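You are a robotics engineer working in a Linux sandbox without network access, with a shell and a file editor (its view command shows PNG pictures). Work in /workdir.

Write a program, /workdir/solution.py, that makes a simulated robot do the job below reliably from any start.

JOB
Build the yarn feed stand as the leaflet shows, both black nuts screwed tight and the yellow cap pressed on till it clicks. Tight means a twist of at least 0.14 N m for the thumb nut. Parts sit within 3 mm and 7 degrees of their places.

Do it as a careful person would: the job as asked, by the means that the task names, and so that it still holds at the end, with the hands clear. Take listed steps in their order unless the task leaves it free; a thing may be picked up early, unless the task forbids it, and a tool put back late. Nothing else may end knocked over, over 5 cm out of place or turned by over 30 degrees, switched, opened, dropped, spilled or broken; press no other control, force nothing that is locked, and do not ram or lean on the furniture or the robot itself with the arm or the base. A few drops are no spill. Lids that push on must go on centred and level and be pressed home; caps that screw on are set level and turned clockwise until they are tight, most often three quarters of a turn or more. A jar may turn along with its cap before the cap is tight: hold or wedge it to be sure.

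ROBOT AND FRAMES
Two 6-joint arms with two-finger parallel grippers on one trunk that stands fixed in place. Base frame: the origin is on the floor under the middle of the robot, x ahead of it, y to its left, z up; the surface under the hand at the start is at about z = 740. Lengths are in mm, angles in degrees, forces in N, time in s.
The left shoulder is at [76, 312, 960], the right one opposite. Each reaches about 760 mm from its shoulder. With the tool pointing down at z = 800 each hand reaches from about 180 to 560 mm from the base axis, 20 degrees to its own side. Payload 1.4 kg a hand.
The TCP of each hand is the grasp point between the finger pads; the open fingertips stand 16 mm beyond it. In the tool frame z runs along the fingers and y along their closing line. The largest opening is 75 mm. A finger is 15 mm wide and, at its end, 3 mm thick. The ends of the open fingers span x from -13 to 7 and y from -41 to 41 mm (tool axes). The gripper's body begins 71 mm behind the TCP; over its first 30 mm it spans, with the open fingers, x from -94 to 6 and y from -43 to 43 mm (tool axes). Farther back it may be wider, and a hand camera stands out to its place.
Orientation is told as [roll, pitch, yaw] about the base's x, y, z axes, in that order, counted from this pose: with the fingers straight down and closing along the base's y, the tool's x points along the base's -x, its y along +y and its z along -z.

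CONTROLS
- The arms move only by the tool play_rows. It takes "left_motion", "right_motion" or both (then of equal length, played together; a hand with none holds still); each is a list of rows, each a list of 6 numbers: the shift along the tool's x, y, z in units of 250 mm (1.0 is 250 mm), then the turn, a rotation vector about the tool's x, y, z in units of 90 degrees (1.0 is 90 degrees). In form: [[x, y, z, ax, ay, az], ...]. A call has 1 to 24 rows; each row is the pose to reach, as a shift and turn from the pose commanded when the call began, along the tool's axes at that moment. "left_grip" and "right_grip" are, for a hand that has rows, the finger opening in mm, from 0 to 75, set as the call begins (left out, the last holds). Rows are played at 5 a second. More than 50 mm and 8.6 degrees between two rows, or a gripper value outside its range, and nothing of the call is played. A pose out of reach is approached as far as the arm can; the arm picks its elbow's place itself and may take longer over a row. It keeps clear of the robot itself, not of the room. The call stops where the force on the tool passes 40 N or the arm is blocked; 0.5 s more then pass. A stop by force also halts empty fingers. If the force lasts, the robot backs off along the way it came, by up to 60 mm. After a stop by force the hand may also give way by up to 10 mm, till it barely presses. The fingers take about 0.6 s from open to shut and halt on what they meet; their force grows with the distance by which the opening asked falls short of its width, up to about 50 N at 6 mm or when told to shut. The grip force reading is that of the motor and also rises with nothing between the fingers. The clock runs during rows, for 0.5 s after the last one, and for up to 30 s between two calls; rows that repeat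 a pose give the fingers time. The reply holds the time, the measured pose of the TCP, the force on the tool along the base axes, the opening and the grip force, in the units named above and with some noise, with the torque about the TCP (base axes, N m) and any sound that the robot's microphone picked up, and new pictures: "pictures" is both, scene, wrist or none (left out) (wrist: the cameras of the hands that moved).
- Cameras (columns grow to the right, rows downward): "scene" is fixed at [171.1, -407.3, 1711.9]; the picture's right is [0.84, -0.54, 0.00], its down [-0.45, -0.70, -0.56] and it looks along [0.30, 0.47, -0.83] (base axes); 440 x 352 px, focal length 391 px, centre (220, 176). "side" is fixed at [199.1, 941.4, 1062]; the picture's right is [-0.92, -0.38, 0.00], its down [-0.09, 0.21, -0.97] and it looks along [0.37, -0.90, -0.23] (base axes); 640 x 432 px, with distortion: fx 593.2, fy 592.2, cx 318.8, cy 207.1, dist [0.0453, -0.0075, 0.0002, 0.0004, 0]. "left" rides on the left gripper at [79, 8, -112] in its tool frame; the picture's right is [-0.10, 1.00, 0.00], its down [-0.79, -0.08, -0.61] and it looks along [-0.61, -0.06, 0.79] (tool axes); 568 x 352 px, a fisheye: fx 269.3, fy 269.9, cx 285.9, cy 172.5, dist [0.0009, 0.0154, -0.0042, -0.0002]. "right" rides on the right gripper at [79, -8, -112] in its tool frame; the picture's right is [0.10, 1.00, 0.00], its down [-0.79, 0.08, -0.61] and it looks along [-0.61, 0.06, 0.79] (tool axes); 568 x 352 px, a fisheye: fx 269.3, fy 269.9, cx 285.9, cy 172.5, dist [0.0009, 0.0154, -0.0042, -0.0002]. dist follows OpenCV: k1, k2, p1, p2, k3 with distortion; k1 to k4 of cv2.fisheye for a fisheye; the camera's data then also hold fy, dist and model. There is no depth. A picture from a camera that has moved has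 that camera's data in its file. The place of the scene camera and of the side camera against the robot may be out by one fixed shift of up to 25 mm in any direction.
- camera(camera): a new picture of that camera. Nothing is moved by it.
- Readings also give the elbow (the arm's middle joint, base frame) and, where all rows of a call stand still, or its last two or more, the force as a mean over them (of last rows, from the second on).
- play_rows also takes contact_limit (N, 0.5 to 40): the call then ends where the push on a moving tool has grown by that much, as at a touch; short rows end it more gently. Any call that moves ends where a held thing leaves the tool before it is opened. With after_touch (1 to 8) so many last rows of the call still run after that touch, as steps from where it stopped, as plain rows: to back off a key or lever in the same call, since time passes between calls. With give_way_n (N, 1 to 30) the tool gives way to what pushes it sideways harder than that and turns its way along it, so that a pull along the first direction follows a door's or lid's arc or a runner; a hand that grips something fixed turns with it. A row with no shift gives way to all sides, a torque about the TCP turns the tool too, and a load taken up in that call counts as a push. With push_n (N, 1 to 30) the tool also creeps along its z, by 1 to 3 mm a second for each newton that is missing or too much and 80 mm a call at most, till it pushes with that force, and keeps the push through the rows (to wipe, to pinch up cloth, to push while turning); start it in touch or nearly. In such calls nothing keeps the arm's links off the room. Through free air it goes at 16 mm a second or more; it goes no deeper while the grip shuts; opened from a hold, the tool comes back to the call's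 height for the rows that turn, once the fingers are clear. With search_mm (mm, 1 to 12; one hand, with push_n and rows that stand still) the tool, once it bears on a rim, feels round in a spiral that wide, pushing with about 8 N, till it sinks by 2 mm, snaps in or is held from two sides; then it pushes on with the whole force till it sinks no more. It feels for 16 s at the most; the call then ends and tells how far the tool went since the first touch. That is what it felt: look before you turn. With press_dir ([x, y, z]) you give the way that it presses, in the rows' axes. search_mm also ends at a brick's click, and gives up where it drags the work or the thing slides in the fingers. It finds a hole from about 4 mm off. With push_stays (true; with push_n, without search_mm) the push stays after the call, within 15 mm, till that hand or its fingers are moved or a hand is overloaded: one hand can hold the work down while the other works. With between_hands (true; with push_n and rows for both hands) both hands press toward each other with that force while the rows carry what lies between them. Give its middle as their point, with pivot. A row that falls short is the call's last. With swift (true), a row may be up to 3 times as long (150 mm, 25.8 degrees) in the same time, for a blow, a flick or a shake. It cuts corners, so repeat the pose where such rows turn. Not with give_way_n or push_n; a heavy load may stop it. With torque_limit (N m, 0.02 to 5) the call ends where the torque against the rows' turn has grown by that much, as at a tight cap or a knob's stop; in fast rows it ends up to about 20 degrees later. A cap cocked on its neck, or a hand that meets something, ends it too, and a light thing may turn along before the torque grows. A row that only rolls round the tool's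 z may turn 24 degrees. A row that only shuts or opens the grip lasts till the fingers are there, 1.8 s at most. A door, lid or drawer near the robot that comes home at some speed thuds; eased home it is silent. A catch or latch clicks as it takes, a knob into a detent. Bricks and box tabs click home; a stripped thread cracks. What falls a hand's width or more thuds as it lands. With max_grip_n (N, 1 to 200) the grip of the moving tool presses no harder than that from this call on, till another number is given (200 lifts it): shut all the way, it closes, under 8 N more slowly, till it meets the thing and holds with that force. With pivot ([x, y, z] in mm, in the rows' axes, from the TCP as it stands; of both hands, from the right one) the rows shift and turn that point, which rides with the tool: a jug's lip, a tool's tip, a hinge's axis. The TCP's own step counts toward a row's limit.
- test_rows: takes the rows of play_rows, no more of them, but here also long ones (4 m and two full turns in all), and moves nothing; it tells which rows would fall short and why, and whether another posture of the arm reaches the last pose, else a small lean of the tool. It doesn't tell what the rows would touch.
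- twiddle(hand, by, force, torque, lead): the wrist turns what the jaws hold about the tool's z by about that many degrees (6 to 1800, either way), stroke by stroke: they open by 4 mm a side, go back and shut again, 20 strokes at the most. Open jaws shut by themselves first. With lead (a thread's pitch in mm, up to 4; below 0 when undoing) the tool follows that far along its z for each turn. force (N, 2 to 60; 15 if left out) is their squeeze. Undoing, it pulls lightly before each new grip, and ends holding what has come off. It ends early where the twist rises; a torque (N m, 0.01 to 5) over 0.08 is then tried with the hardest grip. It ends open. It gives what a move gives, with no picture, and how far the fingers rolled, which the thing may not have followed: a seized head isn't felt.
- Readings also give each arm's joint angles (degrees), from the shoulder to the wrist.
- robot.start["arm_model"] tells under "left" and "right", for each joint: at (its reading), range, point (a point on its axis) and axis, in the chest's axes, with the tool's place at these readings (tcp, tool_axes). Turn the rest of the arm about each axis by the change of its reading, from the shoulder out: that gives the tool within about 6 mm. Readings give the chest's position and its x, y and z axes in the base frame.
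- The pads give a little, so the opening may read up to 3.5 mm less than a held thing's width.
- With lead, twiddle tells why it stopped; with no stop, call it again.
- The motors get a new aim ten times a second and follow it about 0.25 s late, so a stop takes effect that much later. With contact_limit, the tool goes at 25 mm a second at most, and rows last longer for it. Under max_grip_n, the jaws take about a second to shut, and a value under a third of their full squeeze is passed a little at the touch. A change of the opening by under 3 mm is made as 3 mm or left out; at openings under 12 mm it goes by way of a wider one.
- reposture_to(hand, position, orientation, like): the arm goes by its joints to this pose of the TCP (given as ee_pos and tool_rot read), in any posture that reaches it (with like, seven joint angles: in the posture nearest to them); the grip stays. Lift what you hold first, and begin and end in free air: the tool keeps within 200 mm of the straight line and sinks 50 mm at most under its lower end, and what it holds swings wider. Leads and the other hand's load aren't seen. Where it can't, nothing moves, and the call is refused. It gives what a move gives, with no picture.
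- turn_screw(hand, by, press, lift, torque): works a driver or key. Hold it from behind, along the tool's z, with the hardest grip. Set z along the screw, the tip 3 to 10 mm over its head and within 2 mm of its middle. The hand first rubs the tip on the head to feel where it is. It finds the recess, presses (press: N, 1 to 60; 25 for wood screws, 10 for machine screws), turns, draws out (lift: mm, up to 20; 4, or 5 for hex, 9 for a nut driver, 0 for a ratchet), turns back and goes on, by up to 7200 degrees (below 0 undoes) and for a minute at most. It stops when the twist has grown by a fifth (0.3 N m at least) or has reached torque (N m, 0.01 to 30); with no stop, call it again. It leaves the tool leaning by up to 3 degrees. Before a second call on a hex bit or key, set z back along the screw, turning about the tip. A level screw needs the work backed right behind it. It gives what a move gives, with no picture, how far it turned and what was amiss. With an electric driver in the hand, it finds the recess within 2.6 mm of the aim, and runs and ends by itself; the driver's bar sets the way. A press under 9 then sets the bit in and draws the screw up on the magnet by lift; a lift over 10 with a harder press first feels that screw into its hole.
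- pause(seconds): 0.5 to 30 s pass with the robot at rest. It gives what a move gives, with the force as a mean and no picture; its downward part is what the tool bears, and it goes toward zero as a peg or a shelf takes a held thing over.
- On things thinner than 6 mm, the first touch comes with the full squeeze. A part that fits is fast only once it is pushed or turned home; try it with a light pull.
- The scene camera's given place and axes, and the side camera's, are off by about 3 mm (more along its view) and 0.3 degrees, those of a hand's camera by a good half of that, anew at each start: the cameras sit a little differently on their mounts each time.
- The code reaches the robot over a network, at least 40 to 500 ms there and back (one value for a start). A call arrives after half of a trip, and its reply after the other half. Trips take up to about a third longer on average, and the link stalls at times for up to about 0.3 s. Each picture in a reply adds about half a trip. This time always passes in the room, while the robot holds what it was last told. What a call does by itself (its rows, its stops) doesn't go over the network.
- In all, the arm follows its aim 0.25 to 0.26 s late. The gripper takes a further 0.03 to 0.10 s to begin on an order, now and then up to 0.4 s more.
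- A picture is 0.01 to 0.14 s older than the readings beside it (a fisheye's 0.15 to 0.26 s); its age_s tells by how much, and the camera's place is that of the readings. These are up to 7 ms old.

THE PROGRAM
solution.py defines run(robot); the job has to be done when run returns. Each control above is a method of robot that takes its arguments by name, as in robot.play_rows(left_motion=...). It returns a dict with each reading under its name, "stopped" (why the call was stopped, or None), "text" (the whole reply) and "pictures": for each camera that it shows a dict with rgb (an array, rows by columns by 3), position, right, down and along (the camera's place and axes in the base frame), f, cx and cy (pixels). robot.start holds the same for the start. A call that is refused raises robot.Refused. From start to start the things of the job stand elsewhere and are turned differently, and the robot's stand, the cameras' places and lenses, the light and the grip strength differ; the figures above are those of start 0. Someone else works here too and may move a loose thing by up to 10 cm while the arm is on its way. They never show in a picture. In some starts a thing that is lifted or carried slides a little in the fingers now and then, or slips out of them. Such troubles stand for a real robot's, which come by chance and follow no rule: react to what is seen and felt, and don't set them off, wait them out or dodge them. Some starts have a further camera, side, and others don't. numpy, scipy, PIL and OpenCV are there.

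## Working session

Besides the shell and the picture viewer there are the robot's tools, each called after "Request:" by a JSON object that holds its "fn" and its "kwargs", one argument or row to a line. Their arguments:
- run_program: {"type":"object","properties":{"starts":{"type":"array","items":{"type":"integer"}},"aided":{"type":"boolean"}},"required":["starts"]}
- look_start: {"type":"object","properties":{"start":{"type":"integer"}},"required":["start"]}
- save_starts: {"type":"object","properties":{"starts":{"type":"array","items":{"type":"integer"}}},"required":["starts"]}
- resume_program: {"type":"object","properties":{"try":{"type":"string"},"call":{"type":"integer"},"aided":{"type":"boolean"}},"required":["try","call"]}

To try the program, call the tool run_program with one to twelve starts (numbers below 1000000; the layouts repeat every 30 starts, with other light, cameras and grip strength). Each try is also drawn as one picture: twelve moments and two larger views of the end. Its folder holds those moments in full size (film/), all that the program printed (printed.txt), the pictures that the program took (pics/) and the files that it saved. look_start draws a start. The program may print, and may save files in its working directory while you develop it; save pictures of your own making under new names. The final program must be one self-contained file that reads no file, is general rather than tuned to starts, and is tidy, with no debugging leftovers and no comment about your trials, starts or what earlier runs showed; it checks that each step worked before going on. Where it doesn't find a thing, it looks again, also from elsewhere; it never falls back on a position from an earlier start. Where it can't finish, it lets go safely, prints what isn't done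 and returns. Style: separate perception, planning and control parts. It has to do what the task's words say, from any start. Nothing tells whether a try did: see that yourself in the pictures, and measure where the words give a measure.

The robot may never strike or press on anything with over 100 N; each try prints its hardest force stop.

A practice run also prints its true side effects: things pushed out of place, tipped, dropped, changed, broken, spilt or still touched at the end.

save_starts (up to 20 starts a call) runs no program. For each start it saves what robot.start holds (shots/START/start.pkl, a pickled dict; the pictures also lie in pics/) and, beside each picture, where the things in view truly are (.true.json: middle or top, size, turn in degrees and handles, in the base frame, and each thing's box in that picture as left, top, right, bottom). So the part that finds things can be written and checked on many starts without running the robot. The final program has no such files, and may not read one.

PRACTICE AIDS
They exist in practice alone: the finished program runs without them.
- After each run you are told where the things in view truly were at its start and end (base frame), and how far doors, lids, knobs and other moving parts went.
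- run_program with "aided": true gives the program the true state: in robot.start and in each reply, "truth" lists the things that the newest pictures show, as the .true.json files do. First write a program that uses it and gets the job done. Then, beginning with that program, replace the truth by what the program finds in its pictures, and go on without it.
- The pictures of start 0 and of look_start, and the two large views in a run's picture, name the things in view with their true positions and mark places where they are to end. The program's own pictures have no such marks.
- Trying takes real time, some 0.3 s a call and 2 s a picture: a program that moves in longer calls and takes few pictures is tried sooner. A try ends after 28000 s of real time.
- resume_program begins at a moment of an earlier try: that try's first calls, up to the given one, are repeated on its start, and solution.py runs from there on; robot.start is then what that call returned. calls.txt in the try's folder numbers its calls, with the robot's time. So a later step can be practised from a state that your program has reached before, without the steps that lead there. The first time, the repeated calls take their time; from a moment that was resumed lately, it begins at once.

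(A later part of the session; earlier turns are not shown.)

```bash
cd /workdir && cat src/d_planning.py
```

```text
# ======================================================================================
# Planning
# ======================================================================================

class Trouble(Exception):
    """A step has not gone as planned."""


class BadGrip(Trouble):
    """A part has to be put down and taken anew."""


def tilted(tilt):
    """The tool's turn with its fingers pointing down and, by the tilt, outward along x."""
    return rotation(np.multiply.outer(tilt, [0, -1, 0])) @ TOOL_DOWN


def pad_grip(tilt, height, pad=(1, 0, 9)):
    """The tool's pose in a thing's frame with the given point of the pads on its axis at that height."""
    return pose(tilted(tilt), height * UP - tilted(tilt) @ pad)


def low_grip(tilt, lift=0.0):
    """The tool's pose in a flat thing's frame with the fingertips level with its underside."""
    grip = pad_grip(tilt, 0)
    return shift(z=lift - apply(grip, FINGERTIP)[2]) @ grip


def flat_grip(along, heading, upper):
    """The tool's pose in the bar's frame, lying level with one finger over the bar and one under it."""
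    turn = rotation(heading * UP) @ rotation([upper * np.pi / 2, 0, 0]) @ tilted(np.pi / 2)
    return pose(turn, [along, 0, SHAPES["guide bar"].height / 2] - turn @ [-1, 0, 4])


class Handling:
    """How a kind of part is held: its grips, its width, the squeeze, and whether the tips go down to the ground."""

    def __init__(self, grips, width, squeeze, grounded=False, opening=None):
        self.grips, self.width, self.squeeze, self.grounded = np.array(grips), width, squeeze, grounded
        self.opening = opening or min(75.0, width + (16 if width < 36 else 30))


def handling_of(thing):
    if thing.kind == "mast":
        return Handling([pad_grip(tilt * DEG, 128, (-6, 0, -4)) for tilt in range(30, 81, 5)], 18, 60)
    if thing.kind.endswith("cone"):
        return Handling([pad_grip(tilt * DEG, 66, (-3, 0, 0)) for tilt in range(20, 81, 5)], 42, 22)
    if thing.kind == "guide bar":
        grips = [upright([along, 0, 0], askew * DEG) @ low_grip(tilt * DEG) for along, askew, tilt
                 in product((-40, -18, 18, 40), (0, -12, 12, -24, 24, -36, 36), range(-20, 46, 8))]
        return Handling(grips, 23.8, 60, True, 54)
    lift = 3.0 if thing.kind == "cap" else 0.0
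    return Handling([low_grip(tilt * DEG, lift) for tilt in range(0, 51, 5)], 2 * thing.shape.radius, 25, not lift)


def makeshifts(thing):
    """Further ways to hold a thing, good enough for moving it to a better spot."""
    return [CONE_BY_CORE] if thing.kind.endswith("cone") else []


CONE_BY_CORE = Handling([low_grip(tilt * DEG, 82.5) for tilt in range(30, 81, 2)], 22, 30, opening=44)
BAR_BY_FACES = Handling([flat_grip(along, side * (90 + heading) * DEG, upper) for along, side, heading, upper
                         in product((-58, -36, 36, 58), (-1, 1), range(-40, 41, 20), (-1, 1))], 12.9, 60, opening=40)


def askew(grip, shape):
    """By how much the fingers turn a thing with flat sides as they shut on it."""
    return wrap(np.arctan2(-grip[..., 0, 1], grip[..., 1, 1]), shape.period) if shape.period else 0.0


def gripper(tool, opening):
    """Centres and radii of the balls that fill a gripper at this pose."""
    return apply(tool, GRIPPER_BALLS[:, :3] + np.outer(GRIPPER_BALLS[:, 4], [0, opening / 2, 0])), GRIPPER_BALLS[:, 3]


def gap(balls, others):
    """The gap between each of some sets of balls and one other set."""
    (centres, radii), (theirs, their_radii) = balls, others
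    return ((cdist(centres.reshape(-1, 3), theirs) - their_radii).min(1).reshape(centres.shape[:-1]) - radii).min(-1)


class Place:
    """Where a part goes: on an upright axis of its carrier, entering at one height and resting at another."""

    def __init__(self, name, side, carrier, at, mouth, rest, tip=None):
        self.name, self.side, self.carrier, self.at = name, side, carrier, at
        self.mouth, self.rest, self.tip = mouth, rest, tip or mouth

    def frame(self, height):
        return self.carrier.pose @ shift(*self.at, height)

    def offset(self, thing):
        """The thing's foot, seen from where it is to rest."""
        return (invert(self.frame(self.rest)) @ thing.pose)[:3, 3]

    def height(self, thing):
        return self.rest + self.offset(thing)[2]


class Spot(Place):
    """A bare place on the table, given by the pose in which a thing can rest there."""

    def __init__(self, resting):
        super().__init__("table", None, None, None, 0.0, 0.0)
        self.resting = resting

    def frame(self, height):
        return shift(z=height) @ self.resting


def bare_spots(world, thing, posture):
    """Spots for a thing on the part of the table that the job takes up; roomy and near ones come first."""
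    yaws = np.arange(0, thing.shape.period or 1, 30 * DEG)
    frames = np.array([upright([x, y, TABLE_Z], yaw) @ posture
                       for x, y, yaw in product(range(350, 651, 50), range(-400, 401, 50), yaws)])
    room, way = world.room_round(thing, frames), np.linalg.norm((frames - thing.pose)[:, :2, 3], axis=1)
    return [Spot(frames[i]) for i in np.argsort(way / 5 - np.minimum(room, 110)) if room[i] > 35]


class Planner:
    """Finds joint angles and routes for one arm."""

    EASY = np.radians([[-80, -20, 35, -78, 20, -100], [80, 90, 150, 78, 160, 100]])  # joint ranges for detours

    def __init__(self, world, side):
        self.world, self.hand, self.chain = world, world.hands[side], world.hands[side].chain
        self.other = next(hand for hand in world.hands.values() if hand is not self.hand)
        self.outward = 1 if side == "left" else -1

    def bearing(self, place):
        """The direction from the arm's foot to a place."""
        offset = np.asarray(place)[..., :2] - self.chain.points[0, :2]
        return np.arctan2(offset[..., 1], offset[..., 0])

    def solve(self, tools, near=None, slack=0.0, reserve=1.0):
        """Joint readings at which the tool truly is at these poses, and which of them are well in reach."""
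        if near is None:
            near = np.zeros(tools.shape[:-2] + (6,)) + np.radians([0, 50, 65, 35, 90, 0])
            near[..., 0] = self.bearing(tools[..., :3, 3]) * self.chain.axes[0, 2]
        joints, miss = self.chain.solve(tools, near, lambda q: self.hand.tool_at(q, slack))
        room = np.minimum(joints - self.chain.limits[0], self.chain.limits[1] - joints).min(-1)
        return joints, (miss < 0.5) & (room > reserve * 6 * DEG) & (joints[..., 2] > reserve * 22 * DEG)

    def balls(self, hand, joints, opening):
        """Centres and radii of the balls that fill an arm and what it holds."""
        local, radii = gripper(np.eye(4), opening)
        if thing := self.world.held(hand):
            corners = np.vstack([solid.corners for solid in thing.shape.solids] + [thing.shape.inside[:40]])
            local = np.vstack([local, apply(invert(hand.pose) @ thing.pose, corners)])
            radii = np.pad(radii, (0, len(corners)))
        points = hand.chain.skeleton(hand.links(joints, 0.0))[0]
        forearm = points[..., 2:3, :] + np.linspace(0, 1, 6)[:, None] * (points[..., 3:4, :] - points[..., 2:3, :])
        return np.concatenate([apply(hand.tool_at(joints), local), forearm], -2), np.r_[radii, [42] * 6]

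    def clearance(self, joints, opening=None, working=False):
        """For each posture, the gap to the nearest thing, the table and (less a margin) the other arm.

        At work the other arm will make way, and the fingertips and the held thing may touch what they work on.
        """
        centres, radii = self.balls(self.hand, joints, self.hand.opening if opening is None else opening)
        tips, load = working & (radii < 3.6), working & (radii == 0)
        gaps = np.minimum(centres[..., 2] - TABLE_Z + 100 * tips, TRUNK.distance(centres))
        for thing in self.world.standing():
            frame, ground = thing.pose, thing.kind in FIXTURES or (bool(thing.place) and thing.shape.height < 20)
            near = np.linalg.norm(centres - apply(frame, thing.shape.centre), axis=-1) < thing.shape.size + radii + 60
            near &= ~(tips if ground else load)
            if near.any():
                points = apply(invert(frame), centres[near])
                gaps[near] = np.min([gaps[near]] + [solid.distance(points) for solid in thing.shape.solids], axis=0)
        gaps = (gaps - radii).min(-1)
        if not working:
            theirs = self.balls(self.other, self.other.joints, self.other.opening)
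            gaps = np.minimum(gaps, gap((centres, radii), theirs) - 15)
        return gaps

    def cost(self, tools, opening):
        """For each tool pose a cost that is low where the arm has room and is at ease."""
        joints, reached = self.solve(tools)
        cost = np.full(reached.shape, np.inf)
        if reached.any():
            q = joints[reached]
            gaps = self.clearance(q, opening, working=True)
            cost[reached] = (np.where(gaps < 0.5, np.inf, 3 * np.maximum(0, 1 - gaps / 10) ** 2)
                             + (q[:, 5] / (80 * DEG)) ** 2 + ((q[:, 4] - 90 * DEG) / (40 * DEG)) ** 2
                             + np.maximum(0, (55 * DEG - q[:, 2]) / (20 * DEG)) ** 2
                             + np.maximum(0, (np.abs(q[:, 3]) - 72 * DEG) / (8 * DEG)) ** 2)
        return cost

    def turned(self, shape, frame):
        """The frame at each yaw at which the shape looks the same; round shapes get yaws that suit the arm."""
        if shape.period:
            return frame @ upright([0, 0, 0], np.arange(0, 2 * np.pi - 0.1, shape.period))
        return frame @ upright([0, 0, 0], self.bearing(frame[:3, 3]) - yaw_of(frame) + np.arange(-50, 51, 10) * DEG)

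    def holding_cost(self, frames, grips, rise, opening):
        """For each grip and frame, the cost of holding a thing there and so much higher."""
        tools = np.array([[shift(z=height) @ frames @ grip for height in (0, rise)] for grip in grips])
        return self.cost(tools, opening).max(1)

    def placing_cost(self, frames, grips, place, opening):
        return self.holding_cost(frames, grips, place.tip - place.rest + 5, opening)

    def grasp(self, thing, handling, place=None):
        """The best grip for taking the thing and for putting it in its place, and that grip's cost."""
        here, grips = self.turned(thing.shape, thing.pose), handling.grips
        taking = self.holding_cost(here, grips, 30, handling.opening)
        cost = (taking.min(1) + (np.arccos(-grips[:, 2, 2]) / (70 * DEG)) ** 2
                + (askew(grips, thing.shape) / (20 * DEG)) ** 2 + (apply(grips, FINGERTIP)[:, 0] / 70) ** 2)
        if place:
            there = self.turned(thing.shape, place.frame(place.rest))
            cost += self.placing_cost(there, grips, place, handling.opening).min(1)
        best = cost.argmin()
        return invert(thing.pose) @ here[taking[best].argmin()] @ grips[best], cost[best]

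    def facing(self, thing, handling, place):
        """The held thing's best yaw at its place, as a turn from the carrier's axes."""
        grip, rest = invert(thing.pose) @ self.hand.pose, place.frame(place.rest)
        there = self.turned(thing.shape, rest)
        if not thing.shape.period:
            there = there @ upright([0, 0, 0], np.pi / 2 - np.arctan2(grip[1, 1], grip[0, 1]))
        costs = self.placing_cost(there, [grip], place, handling.opening)[0]
        if not np.isfinite(costs.min()):
            raise BadGrip(f"the {thing.kind} cannot be brought to its place with this grip")
        return invert(rest) @ there[costs.argmin()]

    def stroke(self, axis, grips, opening):
        """The grip that can turn a thing farthest about the z of a frame, and the yaws at the stroke's ends."""
        best = (-1, None, 0.0, 0.0)
        for grip in grips:
            middle = self.bearing(axis[:3, 3]) - yaw_of(axis) + np.pi / 2 - np.arctan2(grip[1, 1], grip[0, 1])
            yaws = middle + np.arange(-100, 101, 10) * DEG
            easy = self.holding_cost(axis @ upright([0, 0, 0], yaws), [grip], 8, opening)[0] < 3.0
            bounds = np.flatnonzero(np.diff(np.r_[False, easy, False])).reshape(-1, 2)
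            for first, after in bounds:
                best = max(best, (after - first, grip, yaws[after - 1], yaws[first]), key=lambda entry: entry[0])
        if best[0] < 4:
            raise BadGrip("there is no room to turn the nut")
        return best[1:]

    def meeting(self, giver, thing, handling, place):
        """Where the other arm should hold the thing for this one to take it over, and this one's grip."""
        held, grips = invert(thing.pose) @ giver.hand.pose, handling.grips
        there = self.turned(thing.shape, place.frame(place.rest))
        room = np.array([gap(gripper(grip, 64), gripper(held, 44)) for grip in grips])
        placing = (self.placing_cost(there, grips, place, handling.opening).min(1) + (grips[:, 0, 3] / 70) ** 2
                   + np.where(room < 12, np.inf, np.maximum(0, 1 - room / 25)))
        spots = product((300, 360, 420), (-60, 20, 100, 180), TABLE_Z + np.array([110, 160, 210]), range(0, 360, 20))
        frames = np.array([upright(spot[:3], spot[3] * DEG) for spot in spots])
        giving = giver.cost(frames @ held, giver.hand.opening)
        giving[np.isfinite(giving)] += 5 * np.maximum(0, 1 - self.world.room_round(thing, frames[np.isfinite(giving)]) / 60)
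        frames, giving = frames[giving < 5], giving[giving < 5]
        grips, placing = grips[np.argsort(placing)[:12]], np.sort(placing)[:12]
        tools = np.array([[frames @ grip @ shift(z=-back) for back in (0, 55)] for grip in grips])
        cost = self.cost(tools, 75).max(1) + giving + 2 * placing[:, None]
        for i, k in zip(*np.unravel_index(np.argsort(cost, axis=None)[:300], cost.shape)):
            if np.isfinite(cost[i, k]):
                mine = self.balls(self.hand, self.solve(tools[i, :, k])[0], 64)
                centres, radii = self.balls(giver.hand, giver.solve(frames[k] @ held)[0], 44)
                if gap(mine, (centres[radii > 0], radii[radii > 0])).min() > 12:
                    return frames[k], grips[i]
        raise BadGrip(f"the hands cannot pass on the {thing.kind} with this grip")

    def detour(self, ends):
        """Random corners: backing off from the start, swinging round, and coming forward to the goal."""
        rises, backs = (np.outer(RANDOM.uniform(0, 120, 2), UP) for _ in range(2))
        clear, reached = self.solve(upright(rises) @ self.hand.tool_at(ends) @ upright(-backs), ends, reserve=0.4)
        first, last = np.where(reached[:, None], clear, ends)
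        between = RANDOM.dirichlet([2, 2, 1]) @ [first, last, self.home()] + RANDOM.normal(0, 10 * DEG, 6)
        return np.array([first, np.clip(between, *self.EASY), last])

    def spare_room(self, corners):
        """By how much a path has more room than it needs; it needs less where its ends are near things."""
        path = np.vstack([corners[0], self.steps(corners, 12, 4 * DEG)])
        gaps = self.clearance(path)
        way = np.r_[0, np.linalg.norm(np.diff(self.chain.forward(path)[:, :3, 3], axis=0), axis=1)].cumsum()
        return (gaps - np.minimum(28, np.minimum(gaps[0] + 0.2 * way, gaps[-1] + 0.2 * (way[-1] - way)) - 1)).min()

    def route(self, goal):
        """Corners of a clear path through joint space: straight, or lifted, or else found by trial."""
        ends, lifts = np.array([self.hand.joints, goal]), np.radians(np.outer([0, 4, 8, 13, 20, 28], [0, -1, 0, 0, 0, 0]))
        plain = [ends + lift for lift in lifts] + [np.insert(ends + lift, 1, self.home(), 0) for lift in lifts[1:]]
        most, best = -np.inf, None
        for attempt in range(300):
            if attempt < len(plain):
                corners = plain[attempt]
            elif attempt < 40 or attempt % 2:
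                corners = self.detour(ends)
            else:
                corners, k = best.copy(), RANDOM.integers(len(best))
                corners[k] = np.clip(corners[k] + RANDOM.normal(0, 5 * DEG, 6), *self.EASY)
            spare = self.spare_room([ends[0], *corners, goal])
            if spare > most:
                most, best = spare, corners
            if most >= -max(0, attempt - 10) / 15:
                return [*best, goal]
        raise Trouble(f"there is no clear route for the {self.hand.side} arm")

    def steps(self, corners, length, angle, least=0):
        """Joint angles along the corners, so dense that the tool moves and turns no more than given."""
        corners = np.array(corners)
        tools = self.chain.forward(np.linspace(corners[:-1], corners[1:], 7))
        moves = untwist(invert(tools[:-1]) @ tools[1:])
        counts = 6 * np.maximum(np.linalg.norm(moves[..., :3], axis=-1) / length,
                                np.linalg.norm(moves[..., 3:], axis=-1) / angle).max(0)
        path = [np.linspace(start, end, max(least, int(np.ceil(count))) + 1)[1:]
                for (start, end), count in zip(pairwise(corners), counts)]
        return np.vstack(path) if sum(map(len, path)) else corners[-1:]

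    def home(self):
        """A folded posture, high and to the arm's own side."""
        return np.radians([0, 5, 100, 70, 90, 0])

    def viewpoint(self, target, across=None, distance=200.0, height=50.0):
        """A posture whose camera has a free, near view of the target, if asked across another line of sight."""
        joints = np.radians(RANDOM.uniform([-35, -5, 40, -30, 55, -35], [35, 75, 135, 80, 125, 35], (12000, 6)))
        joints[:, 0] += self.bearing(target) * self.chain.axes[0, 2]
        tools = self.hand.tool_at(joints)
        cameras = tools @ self.hand.mounting
        sight, local = target - cameras[:, :3, 3], apply(invert(cameras), target)
        length = np.linalg.norm(sight, axis=1)
        sideways, downward = np.arctan2(local[:, 0], local[:, 2]), np.arctan2(local[:, 1], local[:, 2])
        dip = np.arcsin(-sight[:, 2] / length)
        cost = np.abs(length - distance) / 100 + ((dip - (30 if across is not None else 50) * DEG) / (20 * DEG)) ** 2
        if across is not None:
            cost += 2 * (sight[:, :2] @ across[:2] / np.linalg.norm(sight[:, :2], axis=1) / np.linalg.norm(across[:2])) ** 2
        clear = (np.abs(sideways) < 40 * DEG) & (downward > -26 * DEG) & (downward < np.abs(sideways) * 0.7 - 17 * DEG)
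        clear &= (tools[:, 2, 3] > TABLE_Z + height) & (tools[:, 0, 3] < LEAFLET_X)
        order = np.argsort(np.where(clear, cost, np.inf))[:min(250, clear.sum())]
        cost = cost[order] + 5 * np.maximum(0, 1 - self.clearance(joints[order]) / 45)
        for frame, solid in self.world.solids([thing for thing in self.world.things if thing.held_by()]):
            back = invert(frame)
            rays = -sight[order] / length[order, None] @ back[:3, :3].T
            cost += 2 * (np.abs(solid.hit(apply(back, target), rays) - 130) < 105)
        return joints[order[cost.argmin()]]
```

```bash
cd /workdir && cat src/e_control.py; sed -n 324,334p src/f_job.py
```

```text
# ======================================================================================
# Control
# ======================================================================================

class Arm:
    """Moves one arm by joint angles. Each joint trails its aim by its friction, which is allowed for."""

    ROW_UNITS = np.repeat([250.0, np.pi / 2], 3)
    LAG = np.radians([0.35, 1.3, 0.75, 0.8, 0.65, 0.55])
    STIFFNESS = np.array([80.0, 80.0, 80.0, 10.0, 10.0, 10.0])  # N m per radian
    SHOULDER = np.eye(6)[1]

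    def __init__(self, rig, side):
        self.rig, self.side = rig, side
        self.hand, self.plan = rig.world.hands[side], Planner(rig.world, side)
        self.chain = self.hand.chain
        self.command, self.aim = read_tool(rig.robot.start, side), self.chain.rest
        self.read(rig.robot.start)
        # Every fine move ends with the joints running in these senses, their aims so far ahead.
        self.senses = np.array([self.plan.outward, 1, -1, -1, self.plan.outward, 1])
        self.lead = self.senses * self.LAG

    def read(self, reply):
        self.joint_angles = reply[self.side + "_joint angles"]
        self.measured = read_tool(reply, self.side)
        joints = self.chain.solve(self.measured, np.radians(self.joint_angles)[Chain.JOINTS])[0]
        self.hand.moved(joints, self.aim, reply[self.side + "_gripper_width"])
        self.force = np.array(reply.get(self.side + "_mean force", reply[self.side + "_ft_force"]))
        self.torque = np.array(reply[self.side + "_wrist_torque"])

    def play(self, aims, opening=None, **options):
        """Plays one row for each of the joint aims, or more where one would be too long."""
        if opening is not None:
            options[self.side + "_grip"] = float(np.clip(opening, 0, 75))
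        scale = 3 if options.get("swift") else 1
        aims = self.plan.steps([self.aim, *aims], 46 * scale, 8 * DEG * scale, least=1)
        for first in range(0, len(aims), 24):
            part = aims[first:first + 24]
            tools = self.chain.forward(part)
            options[self.side + "_motion"] = (untwist(invert(self.command) @ tools) / self.ROW_UNITS).tolist()
            reply = self.rig.play_rows(**options)
            self.command, self.aim = tools[-1], part[-1]
            self.rig.read(reply)
            short = "out of reach" in reply["text"]
            if short or reply["stopped"]:
                for arm in self.rig.arms.values():
                    arm.regain()
                return reply["stopped"] or "a pose was out of reach"
        return None

    def regain(self):
        """After a call that has ended early the commanded pose is unknown, so it is set to the measured one."""
        self.command, self.aim = self.measured, self.hand.joints
        turn = Rotation.from_matrix(self.measured[:3, :3] @ TOOL_DOWN).as_euler("xyz", degrees=True)
        with suppress(self.rig.robot.Refused):
            self.rig.read(self.rig.robot.reposture_to(hand=self.side, position=self.measured[:3, 3].tolist(),
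                                                      orientation=turn.tolist(), like=list(self.joint_angles)))

    def check(self, stopped):
        if stopped:
            raise Trouble(f"the {self.side} arm did not finish a move: {stopped}")

    def follow(self, corners, pace=35.0, rest=2, **options):
        """Runs the aim through the corners at so many mm a row."""
        path = list(self.plan.steps([self.aim, *corners], pace, min(pace / 5, 7) * DEG))
        self.check(self.play(path + path[-1:] * rest, **options))

    def leading(self, start, end):
        """The aim that takes the joints from the start to the end against their friction."""
        return end + self.LAG * np.clip((end - start) / (0.4 * DEG), -1, 1)

    def travel(self, goal, **options):
        legs = [(a, b) for a, b in pairwise([self.hand.joints] + self.plan.route(goal)) if np.abs(b - a).max() > 1e-6]
        self.follow([self.leading(a, b) for a, b in legs] or [self.aim], **options)

    def grip(self, opening, **options):
        self.play([self.aim] * 2, opening, **options)

    def run_in(self, goal, point=(0, 0, 0)):
        """A turn of every joint, each in its usual sense, that brings a point of the tool straight down."""
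        slope = self.chain.jacobian(goal, point)[:3] * self.senses * DEG * np.array([[2.0], [2.0], [0.25]])
        usual = [0.7, 3.2, 1.0, 1.0, 1.3, 1.2]
        fit = lsq_linear(np.vstack([slope, np.eye(6)]), np.r_[0, 0, -6, usual], (0.6, 5))
        return fit.x * self.senses * DEG

    def settle(self, goal, point=(0, 0, 0), learn=True, **options):
        """Backs off upward and runs in to the goal, always alike, so that the joints trail alike."""
        back, end = goal - self.run_in(goal, point) - self.senses * self.LAG, goal + self.lead
        path = list(self.plan.steps([self.aim, back], 22, 4 * DEG)) + [back] * 2
        path += list(np.linspace(back, end, 7)[1:]) + [end] * 2 + [goal + self.lead / 3] * 2
        self.check(self.play(path, **options))
        if learn and np.abs(goal - self.hand.joints).max() < 1.5 * DEG:
            change = self.lead + 0.3 * (goal - self.hand.joints) - self.senses * self.LAG
            self.lead = self.senses * self.LAG + np.clip(change, -0.6 * DEG, 0.6 * DEG)

    def ease(self, **options):
        """Takes the strain off the arm where it stands."""
        self.follow([self.hand.joints], pace=15, **options)

    def reach(self, tool):
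        """The readings at which a fine move leaves the tool truly at this pose."""
        joints, reached = self.plan.solve(tool, slack=-np.clip(self.lead, -0.45 * DEG, 0.45 * DEG), reserve=0.4)
        if not reached:
            raise Trouble(f"a pose is out of the {self.side} arm's reach")
        return joints

    def trace(self, tools, rest=2, **options):
        """Plays one row for each of these poses of the tool."""
        joints = [self.hand.joints]
        for tool in tools:
            joints.append(self.plan.solve(tool, joints[-1], self.hand.slack)[0])
        aims = [self.leading(joints[max(0, i - 2)], joints[i]) for i in range(1, len(joints))]
        first = joints[0] + 0.7 * (aims[min(1, len(aims) - 1)] - joints[min(2, len(aims))])
        path = list(self.plan.steps([self.aim, first], 25, 7 * DEG)) + aims
        return self.play(path + path[-1:] * rest, **options)

    def glide(self, tool, pace=10.0, **options):
        """Takes the tool along a straight line to a nearby pose."""
        way = untwist(invert(self.hand.pose) @ tool)
        count = int(max(np.linalg.norm(way[:3]) / pace, np.linalg.norm(way[3:]) / (4 * DEG))) + 1
        self.check(self.trace(self.hand.pose @ twist(np.outer(np.arange(1, count + 1) / count, way)), **options))

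    def orbit(self, axis, grip, start, end, step=12 * DEG, **options):
        """Turns a grip about the z of a frame, from one yaw to another, slowing toward both ends."""
        times = np.linspace(0, 1, int(abs(end - start) / step) + 3)[1:]
        yaws = start + (end - start) * (times - 0.7 * np.sin(2 * np.pi * times) / (2 * np.pi))
        return self.trace(axis @ upright([0, 0, 0], yaws) @ grip, swift=True, **options)

    def steer(self, tool, **options):
        """Glides to a pose and then makes up for what the joints have trailed."""
        self.glide(tool, **options)
        for _ in range(2):
            if np.linalg.norm((tool - self.hand.pose)[:3, 3]) > 3:
                joints, goal = self.hand.joints, self.plan.solve(tool, self.hand.joints, self.hand.slack)[0]
                aims = np.array([self.aim + goal - joints, self.leading(joints, goal)])
                self.follow([np.where(goal > joints, aims.max(0), aims.min(0))], pace=10)

    def rise(self, height):
        self.steer(shift(z=height) @ self.hand.pose, pace=7.0)

    def back_off(self, length):
        self.glide(self.hand.pose @ shift(z=-length))

    def swing(self, point):
        """How a point of the base frame that rides with the tool moves as the shoulder alone turns downward."""
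        return self.chain.jacobian(self.hand.joints, apply(invert(self.hand.pose), point))[:3, 1]

    def dip(self, angle):
        """Turns the shoulder alone; the other joints' friction keeps them where they are."""
        self.follow([self.hand.joints + (angle + self.LAG) * self.SHOULDER], pace=3.0)

    def bearing_down(self, point, force):
        """The aim with which a point of the base frame, riding with the tool, presses with this force."""
        slope = self.chain.jacobian(self.hand.joints, apply(invert(self.hand.pose), point))[:3] / 1000
        return self.hand.joints + self.LAG * self.SHOULDER + np.asarray(force) @ slope / self.STIFFNESS

    def rub(self, point, towards, press, widest):
        """Bears down lightly at a point while a growing force to the side goes round, to feel for a way in."""
        turns = np.arange(21) * 2 * np.pi / 7 + RANDOM.uniform(0, 2 * np.pi)
        sizes = np.linspace(0.4, 1, len(turns)) * widest
        forces = np.c_[sizes * np.cos(turns), sizes * np.sin(turns), np.full(len(turns), -press)]
        joints = self.hand.joints
        centring = self.plan.solve(shift(*(towards - point)[:2]) @ self.hand.pose, joints, self.hand.slack)[0] - joints
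        aims = list(self.bearing_down(point, np.vstack([forces, [[0, 0, -press]], [[0, 0, -0.5]] * 2])) + centring)
        self.check(self.play(aims, swift=True))


class Rig:
    """The robot with both arms and the picture of the world that its readings and cameras feed."""

    def __init__(self, robot):
        self.robot, self.world = robot, World(robot.start)
        self.arms = {side: Arm(self, side) for side in self.world.hands}
        self.clicks = 0

    def other(self, arm):
        return next(other for other in self.arms.values() if other is not arm)

    def play_rows(self, **arguments):
        try:
            return self.robot.play_rows(**arguments)
        except self.robot.Refused as refusal:
            raise Trouble(f"a move was refused: {refusal}") from refusal

    def read(self, reply):
        for arm in self.arms.values():
            arm.read(reply)
        self.clicks += any(sound in reply.get("heard", "") for sound in ("click", "snap"))

    def views(self, *arms):
        """Pictures from these hands, taken once they are at rest."""
        reply = self.play_rows(pictures="wrist", **{arm.side + "_motion": [[0.0] * 6] * 2 for arm in arms})
        self.read(reply)
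        return [View(reply["pictures"][arm.side], arm.hand) for arm in arms]

    def look(self, *arms):
        """Updates the world. Gives True for things seen, False for those that should have been."""
        return self.world.survey(self.views(*arms))
    def lower(self, arm, thing, place, facing):
        """Takes the thing down its axis until it rests or goes no farther."""
        stride = 12
        for _ in range(6):
            height = place.offset(thing)[2]
            goal = place.frame(place.rest + max(height - stride, -2.5)) @ facing
            arm.glide(goal @ invert(thing.pose) @ arm.hand.pose, pace=6)
            note("   lower", place.offset(thing), arm.force)
            if place.offset(thing)[2] > max(4, height - stride + 6):
                arm.rub(thing.pose[:3, 3], place.frame(0)[:3, 3], 2.5, 2.0)
                note("   rub", place.offset(thing), arm.force)
```

```bash
cd /workdir && sed -n 1,330p src/c_perception.py
```

```text
# ======================================================================================
# Perception
# ======================================================================================

def read_tool(reply, side):
    turn = Rotation.from_euler("xyz", reply[side + "_tool_rot"], degrees=True).as_matrix()
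    return pose(turn @ TOOL_DOWN, reply[side + "_ee_pos"])


class View:
    """One fisheye picture of a hand camera, with the maps that shapes are matched against."""

    TABLE_COLOUR = np.array([0.72, 1.0, 0.84], np.float32)

    def __init__(self, picture, hand):
        self.hand = hand
        self.focal = np.array([picture["f"], picture["fy"]])
        self.centre = np.array([picture["cx"], picture["cy"]])
        self.distortion = np.r_[np.asarray(picture["dist"])[::-1], 1.0]
        raw = picture["rgb"].astype(np.float32) + 1
        smooth = cv2.GaussianBlur(raw, (0, 0), 0.8)
        red, blue = smooth[..., 0] / smooth[..., 1], smooth[..., 2] / smooth[..., 1]
        table = (red > 0.55) & (red < 0.85) & (blue > 0.68) & (blue < 0.98) & (blue > red) & (smooth[..., 1] > 45)
        if table.mean() > 0.05:
            hand.table_colour = np.median(smooth[table], axis=0)
        gain = self.TABLE_COLOUR / hand.table_colour
        self.rgb, self.hsv = raw * gain, cv2.cvtColor(smooth * gain, cv2.COLOR_RGB2HSV)
        self.last = np.array(raw.shape[1::-1]) - 1
        self.maps = {}

    def project(self, points):
        off_axis = np.hypot(points[..., 0], points[..., 1]) + 1e-9
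        angle = np.minimum(np.arctan2(off_axis, points[..., 2]), 1.5)
        bent = angle * np.polyval(self.distortion, angle ** 2)
        return points[..., :2] * (bent / off_axis)[..., None] * self.focal + self.centre

    def rays(self, pixels):
        flat = (pixels - self.centre) / self.focal
        angle = bent = np.linalg.norm(flat, axis=-1, keepdims=True) + 1e-9
        for _ in range(5):
            angle = bent / np.polyval(self.distortion, angle ** 2)
        return np.concatenate([flat / bent * np.sin(angle), np.cos(angle)], -1)

    def shows(self, pixels):
        in_frame = ((pixels > 3) & (pixels < self.last - 3)).all(-1)
        return in_frame & (np.linalg.norm((pixels - self.centre) / self.focal, axis=-1) < 1.06)

    def index(self, pixels):
        whole = np.clip(pixels + 0.5, 0, self.last).astype(int)
        return whole[..., 1], whole[..., 0]

    def colour(self, name):
        """How well each pixel has the named colour, 0 to 1."""
        if name not in self.maps:
            hue, saturation, value = cv2.split(self.hsv)
            channels = ((hue + 60) % 360 - 60, saturation, value)
            fits = [np.clip(np.minimum(channel - low, high - channel) / soft + 0.5, 0, 1)
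                    for channel, (low, high), soft in zip(channels, COLOURS[name], (5, 0.08, 0.2))]
            self.maps[name] = fits[0] * fits[1] * fits[2]
        return self.maps[name]

    def edge_maps(self, blur):
        """Strength of edges across each of eight directions, 0 to 1."""
        if blur not in self.maps:
            red, green, blue = cv2.split(cv2.GaussianBlur(np.log(self.rgb + 0.12), (0, 0), blur))
            features = np.dstack([red - green, blue - green, 0.45 * green]) * blur
            dx, dy = cv2.Sobel(features, cv2.CV_32F, 1, 0), cv2.Sobel(features, cv2.CV_32F, 0, 1)
            xx, xy, yy = (dx * dx).sum(2), (dx * dy).sum(2), (dy * dy).sum(2)
            angles = np.arange(8, dtype=np.float32)[:, None, None] * np.float32(np.pi / 8)
            power = xx * np.cos(angles) ** 2 + xy * np.sin(2 * angles) + yy * np.sin(angles) ** 2
            self.maps[blur] = np.sqrt(np.clip(power, 0, 1))
        return self.maps[blur]

    def find_edges(self, pixels, normals, reach):
        """Offset along each normal to the likeliest edge near the pixel, and that edge's contrast."""
        steps = np.arange(-np.ceil(2 * reach) - 1, np.ceil(2 * reach) + 1.1, 0.5)
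        along, profile = normals[:, ::-1] * [1, -1], 0
        for side in (-1, 0, 1):
            grid = ((pixels + side * along)[:, None] + steps[:, None] * normals[:, None]).astype(np.float32)
            profile = profile + cv2.remap(self.rgb, grid[..., 0], grid[..., 1], cv2.INTER_CUBIC) / 3
        slope = np.linalg.norm(profile[:, 2:] - profile[:, :-2], axis=2)
        before, here, after, steps = slope[:, :-2], slope[:, 1:-1], slope[:, 2:], steps[2:-2]
        merit = ((here >= before) & (here > after)) * np.sqrt(here) * np.exp(-0.5 * (steps / reach) ** 2)
        best = (np.arange(len(pixels)), merit.argmax(1))
        curve = np.minimum(before[best] - 2 * here[best] + after[best], -1e-9)
        offset = steps[best[1]] + np.clip(0.25 * (before[best] - after[best]) / curve, -0.5, 0.5)
        return offset, np.where(merit[best] > 0, here[best], 0)


class Belief:
    """A Kalman filter over all that is estimated; its users each own a block of the state."""

    def __init__(self):
        self.mean, self.cov = np.zeros(0), np.zeros((0, 0))

    def add(self, cov, mean=0.0):
        block = slice(len(self.mean), len(self.mean) + len(cov))
        self.mean, self.cov = np.pad(self.mean, (0, len(cov))), np.pad(self.cov, (0, len(cov)))
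        self.mean[block], self.cov[block, block] = mean, cov
        return block

    def fade(self, block, keep, cov):
        """Keeps a share of what is known of the block and adds new uncertainty."""
        self.mean[block] *= keep
        self.cov[block] *= keep
        self.cov[:, block] *= keep
        self.cov[block, block] += cov

    def redefine(self, block, slope):
        """Restarts the block at zero as a linear function of the state so far."""
        rows = slope @ self.cov
        self.cov[block], self.cov[:, block] = rows, rows.T
        self.cov[block, block], self.mean[block] = rows @ slope.T, 0

    def fuse(self, predict, information):
        """`predict` gives a measurement's slope in the state and what it leaves unexplained."""
        prior = self.mean.copy()
        for _ in range(3):
            slope, rest = predict()
            cross = self.cov @ slope.T
            gain = cross @ np.linalg.solve(np.eye(len(rest)) + information @ slope @ cross, information)
            self.mean = prior + gain @ (rest + slope @ (self.mean - prior))
        self.cov -= gain @ cross.T
        self.cov = (self.cov + self.cov.T) / 2


class Hand:
    """Where a hand and its camera truly are, from the readings and the arm's learnt errors."""

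    WOBBLE = spread(0.7, 0.16 * DEG)

    def __init__(self, belief, start, side):
        self.belief, self.side, self.chain = belief, side, Chain(start, side)
        seats = np.zeros((36, 36))
        for i, axis in enumerate(self.chain.axes):
            seat = spread(2.5 if i == 0 else 0.7, 0.08 * DEG)
            seat[3:, 3:] += np.outer(axis, axis) * (1.8 * DEG) ** 2
            seats[6 * i:6 * i + 6, 6 * i:6 * i + 6] = seat
        self.seats = belief.add(seats)
        self.sag = belief.add(np.diag(np.radians([0, 1, 1, 3, 4, 1]) ** 2), np.radians([0, 0, 0, 5, 3, 0]))
        self.play = belief.add(np.diag([0.15, 0.05, 0.05, 0.05, 0.1, 0.1]) ** 2, [0.55, 0.06, 0.04, 0.02, 0.19, 0.1])
        self.wobble = belief.add(self.WOBBLE)
        self.mount = belief.add(spread(1.8, 0.25 * DEG))
        picture = start["pictures"][side]
        camera = pose(np.c_[picture["right"], picture["down"], picture["along"]], picture["position"])
        self.camera_in_tool = twist(untwist(invert(read_tool(start, side)) @ camera))
        self.table_colour = View.TABLE_COLOUR * 110
        self.joints, self.slack, self.opening = self.chain.rest, np.zeros(6), start[side + "_gripper_width"]

    def moved(self, joints, aim, opening):
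        """Takes in new readings; what the error model leaves over changes as the arm moves."""
        slack = np.clip(joints - aim, -0.45 * DEG, 0.45 * DEG)
        way = np.linalg.norm(joints - self.joints) + np.linalg.norm(slack - self.slack)
        keep = np.exp(-way / (25 * DEG)) * (1 - 0.12 * min(1, way / DEG))
        self.belief.fade(self.wobble, keep, (1 - keep ** 2) * self.WOBBLE)
        self.joints, self.slack, self.opening = joints, slack, opening

    def strained(self):
        """A load has come or gone, which bends the arm by an unknown amount."""
        self.belief.fade(self.wobble, 1, 6 * self.WOBBLE)

    def levers(self, joints):
        """The lever (m) of the gripper's weight about each joint."""
        return -self.chain.jacobian(joints, (-40, 0, -110))[..., 2, :] / 1000

    def links(self, joints, slack):
        mean = self.belief.mean
        bent = joints + mean[self.sag] * self.levers(joints) + mean[self.play] * slack
        return self.chain.links(bent, mean[self.seats].reshape(6, 6))

    def tool_at(self, joints, slack=0.0):
        return self.links(joints, slack)[..., 5, :, :] @ self.chain.tool @ twist(self.belief.mean[self.wobble])

    @property
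    def pose(self):
        return self.tool_at(self.joints, self.slack)

    @property
    def mounting(self):
        return self.camera_in_tool @ twist(self.belief.mean[self.mount])

    @property
    def camera(self):
        return self.pose @ self.mounting

    def slope(self):
        """The hand's small motion, as a twist in the base frame, for each number of the state."""
        result = np.zeros((6, len(self.belief.mean)))
        links = self.links(self.joints, self.slack)
        points, axes = self.chain.skeleton(links)
        turns = [np.eye(3)] + list(links[:5, :3, :3])
        result[:, self.seats] = np.hstack([adjoint(pose(turn, point)) for turn, point in zip(turns, points)])
        screws = np.c_[np.cross(points, axes), axes].T
        result[:, self.sag], result[:, self.play] = screws * self.levers(self.joints), screws * self.slack
        result[:, self.wobble] = adjoint(self.pose)
        return result

    def camera_slope(self):
        result = self.slope()
        result[:, self.mount] = adjoint(self.camera)
        return result

    def touches(self, point, height):
        """Takes in that a point of the tool rests on a surface of this height."""
        def predict():
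            place = apply(self.pose, point)
            return np.r_[UP, np.cross(place, UP)][None] @ self.slope(), np.array([height - place[2]])

        self.belief.fuse(predict, np.eye(1) / 0.6 ** 2)

    def solids(self):
        """The gripper and the forearm as (frame, solid)."""
        tool = self.pose
        points, axes = self.chain.skeleton(self.links(self.joints, self.slack))
        along = (points[3] - points[2]) / np.linalg.norm(points[3] - points[2])
        forearm = pose(np.c_[np.cross(axes[2], along), axes[2], along], points[2])
        jaws = [tool @ shift(y=side * self.opening / 2) for side in (-1, -1, 1, 1)]
        return list(zip(jaws, FINGERS)) + [(tool, PALM), (forearm, LIMB)]


class Thing:
    """A part or fixture, placed relative to what carries it: a thing, a hand or (None) the table."""

    def __init__(self, belief, kind):
        self.belief, self.kind, self.shape = belief, kind, SHAPES[kind]
        self.block = belief.add(np.zeros((6, 6)))
        self.parent, self.local = None, np.eye(4)
        self.known, self.last_seen = False, None
        self.place, self.seated = None, False  # where it has been put, and whether it has been seen to sit there

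    @property
    def seat(self):
        return self.local if self.parent is None else self.parent.pose @ self.local

    @property
    def pose(self):
        return self.seat @ twist(self.belief.mean[self.block])

    def held_by(self):
        return self.parent if isinstance(self.parent, Hand) else None

    def slope(self):
        result = np.zeros((6, len(self.belief.mean))) if self.parent is None else self.parent.slope()
        result[:, self.block] += adjoint(pose(self.seat[:3, :3], self.pose[:3, 3]))
        return result

    def put(self, parent, local, cov):
        """Starts the estimate anew at a pose in the parent's frame."""
        self.parent, self.local, self.known = parent, local, True
        self.belief.fade(self.block, 0, cov)

    def lose(self):
        self.last_seen = self.pose[:3, 3]
        self.parent, self.known, self.place, self.seated = None, False, None, False

    @contextmanager
    def supposed(self, frame):
        """For planning, the thing is taken to stand elsewhere for a while."""
        kept, (self.parent, self.local) = (self.parent, self.local), (None, frame)
        yield
        self.parent, self.local = kept

    def loose(self):
        return self.known and not (self.place or self.held_by() or self.kind in FIXTURES)

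    def pass_to(self, parent):
        """From now on the thing moves with another parent."""
        frame = self.pose
        self.belief.redefine(self.block, adjoint(invert(frame)) @ (self.slope() - parent.slope()))
        self.parent, self.local = parent, invert(parent.pose) @ frame

    def loosen(self, cov):
        self.belief.fade(self.block, 1, cov)

    def nudged(self):
        """A seated thing has been touched, and may lean otherwise within the play of its seat."""
        if self.seated:
            self.belief.fade(self.block, 0.3, spread(0.25, np.radians([0.6, 0.6, 0.3])))

    def play(self):
        """How far the thing may shift unnoticed, as a covariance in its own axes."""
        turns = bool(self.shape.period)
        if self.held_by():
            carry = adjoint(invert(self.pose) @ self.parent.pose)
            return carry @ spread((4, 0.3, 4), np.radians([1, 7, 1])) @ carry.T
        if self.parent:
            return spread((0.7, 0.7, 6), np.radians([2, 2, 0]))
        return spread((8, 8, 0.2), (0, 0, 7 * DEG * turns))

    def doubt(self, other):
        """By how much the place of the thing's foot is uncertain, seen from another thing."""
        slope = (adjoint(invert(self.pose)) @ (self.slope() - other.slope()))[:3]
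        return np.sqrt(np.linalg.eigvalsh(slope @ self.belief.cov @ slope.T).max())

    def centred_in(self, hand):
        """Takes in that the fingers have shut evenly on the thing."""
        def predict():
            frame = self.pose @ shift(z=(invert(self.pose) @ hand.pose)[2, 3].clip(0, self.shape.height))
            local = invert(hand.pose) @ frame
            slope = adjoint(pose(local[:3, :3], [0, 0, 0])) @ adjoint(invert(frame)) @ (self.slope() - hand.slope())
            return slope[1:2], -local[1:2, 3]

        self.belief.fuse(predict, np.eye(1) / 0.6 ** 2)


class Match:
    """The fit of one shape to one view; `frame` is the shape's pose in the camera's frame."""

    def __init__(self, view, shape, frame, cov, others):
        self.view, self.shape, self.frame, self.others = view, shape, frame, others
        self.prior, self.cov = frame, cov
        self.edge_share = self.colour_share = self.contrast = self.surprise = 0.0
        self.render()

    def first_hits(self, points):
        """For the rays to points of the shape: their lengths, where they end, and on which solid."""
        points = apply(self.frame, points)
        lengths = np.linalg.norm(points, axis=1)
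        rays = points / lengths[:, None]
        own = [(invert(self.frame), solid) for solid in self.shape.solids]
        depths = np.array([solid.hit(back[:3, 3], rays @ back[:3, :3].T) for back, solid in own + self.others])
        depths = np.vstack([np.full(len(rays), 1e6), depths])
        return lengths, depths.min(0), depths.argmin(0) - 1

    def render(self):
        """Picks the samples of edges and of colour that the view should show."""
        shape, view = self.shape, self.view
        edges = shape.edges(invert(self.frame)[:3, 3])
```

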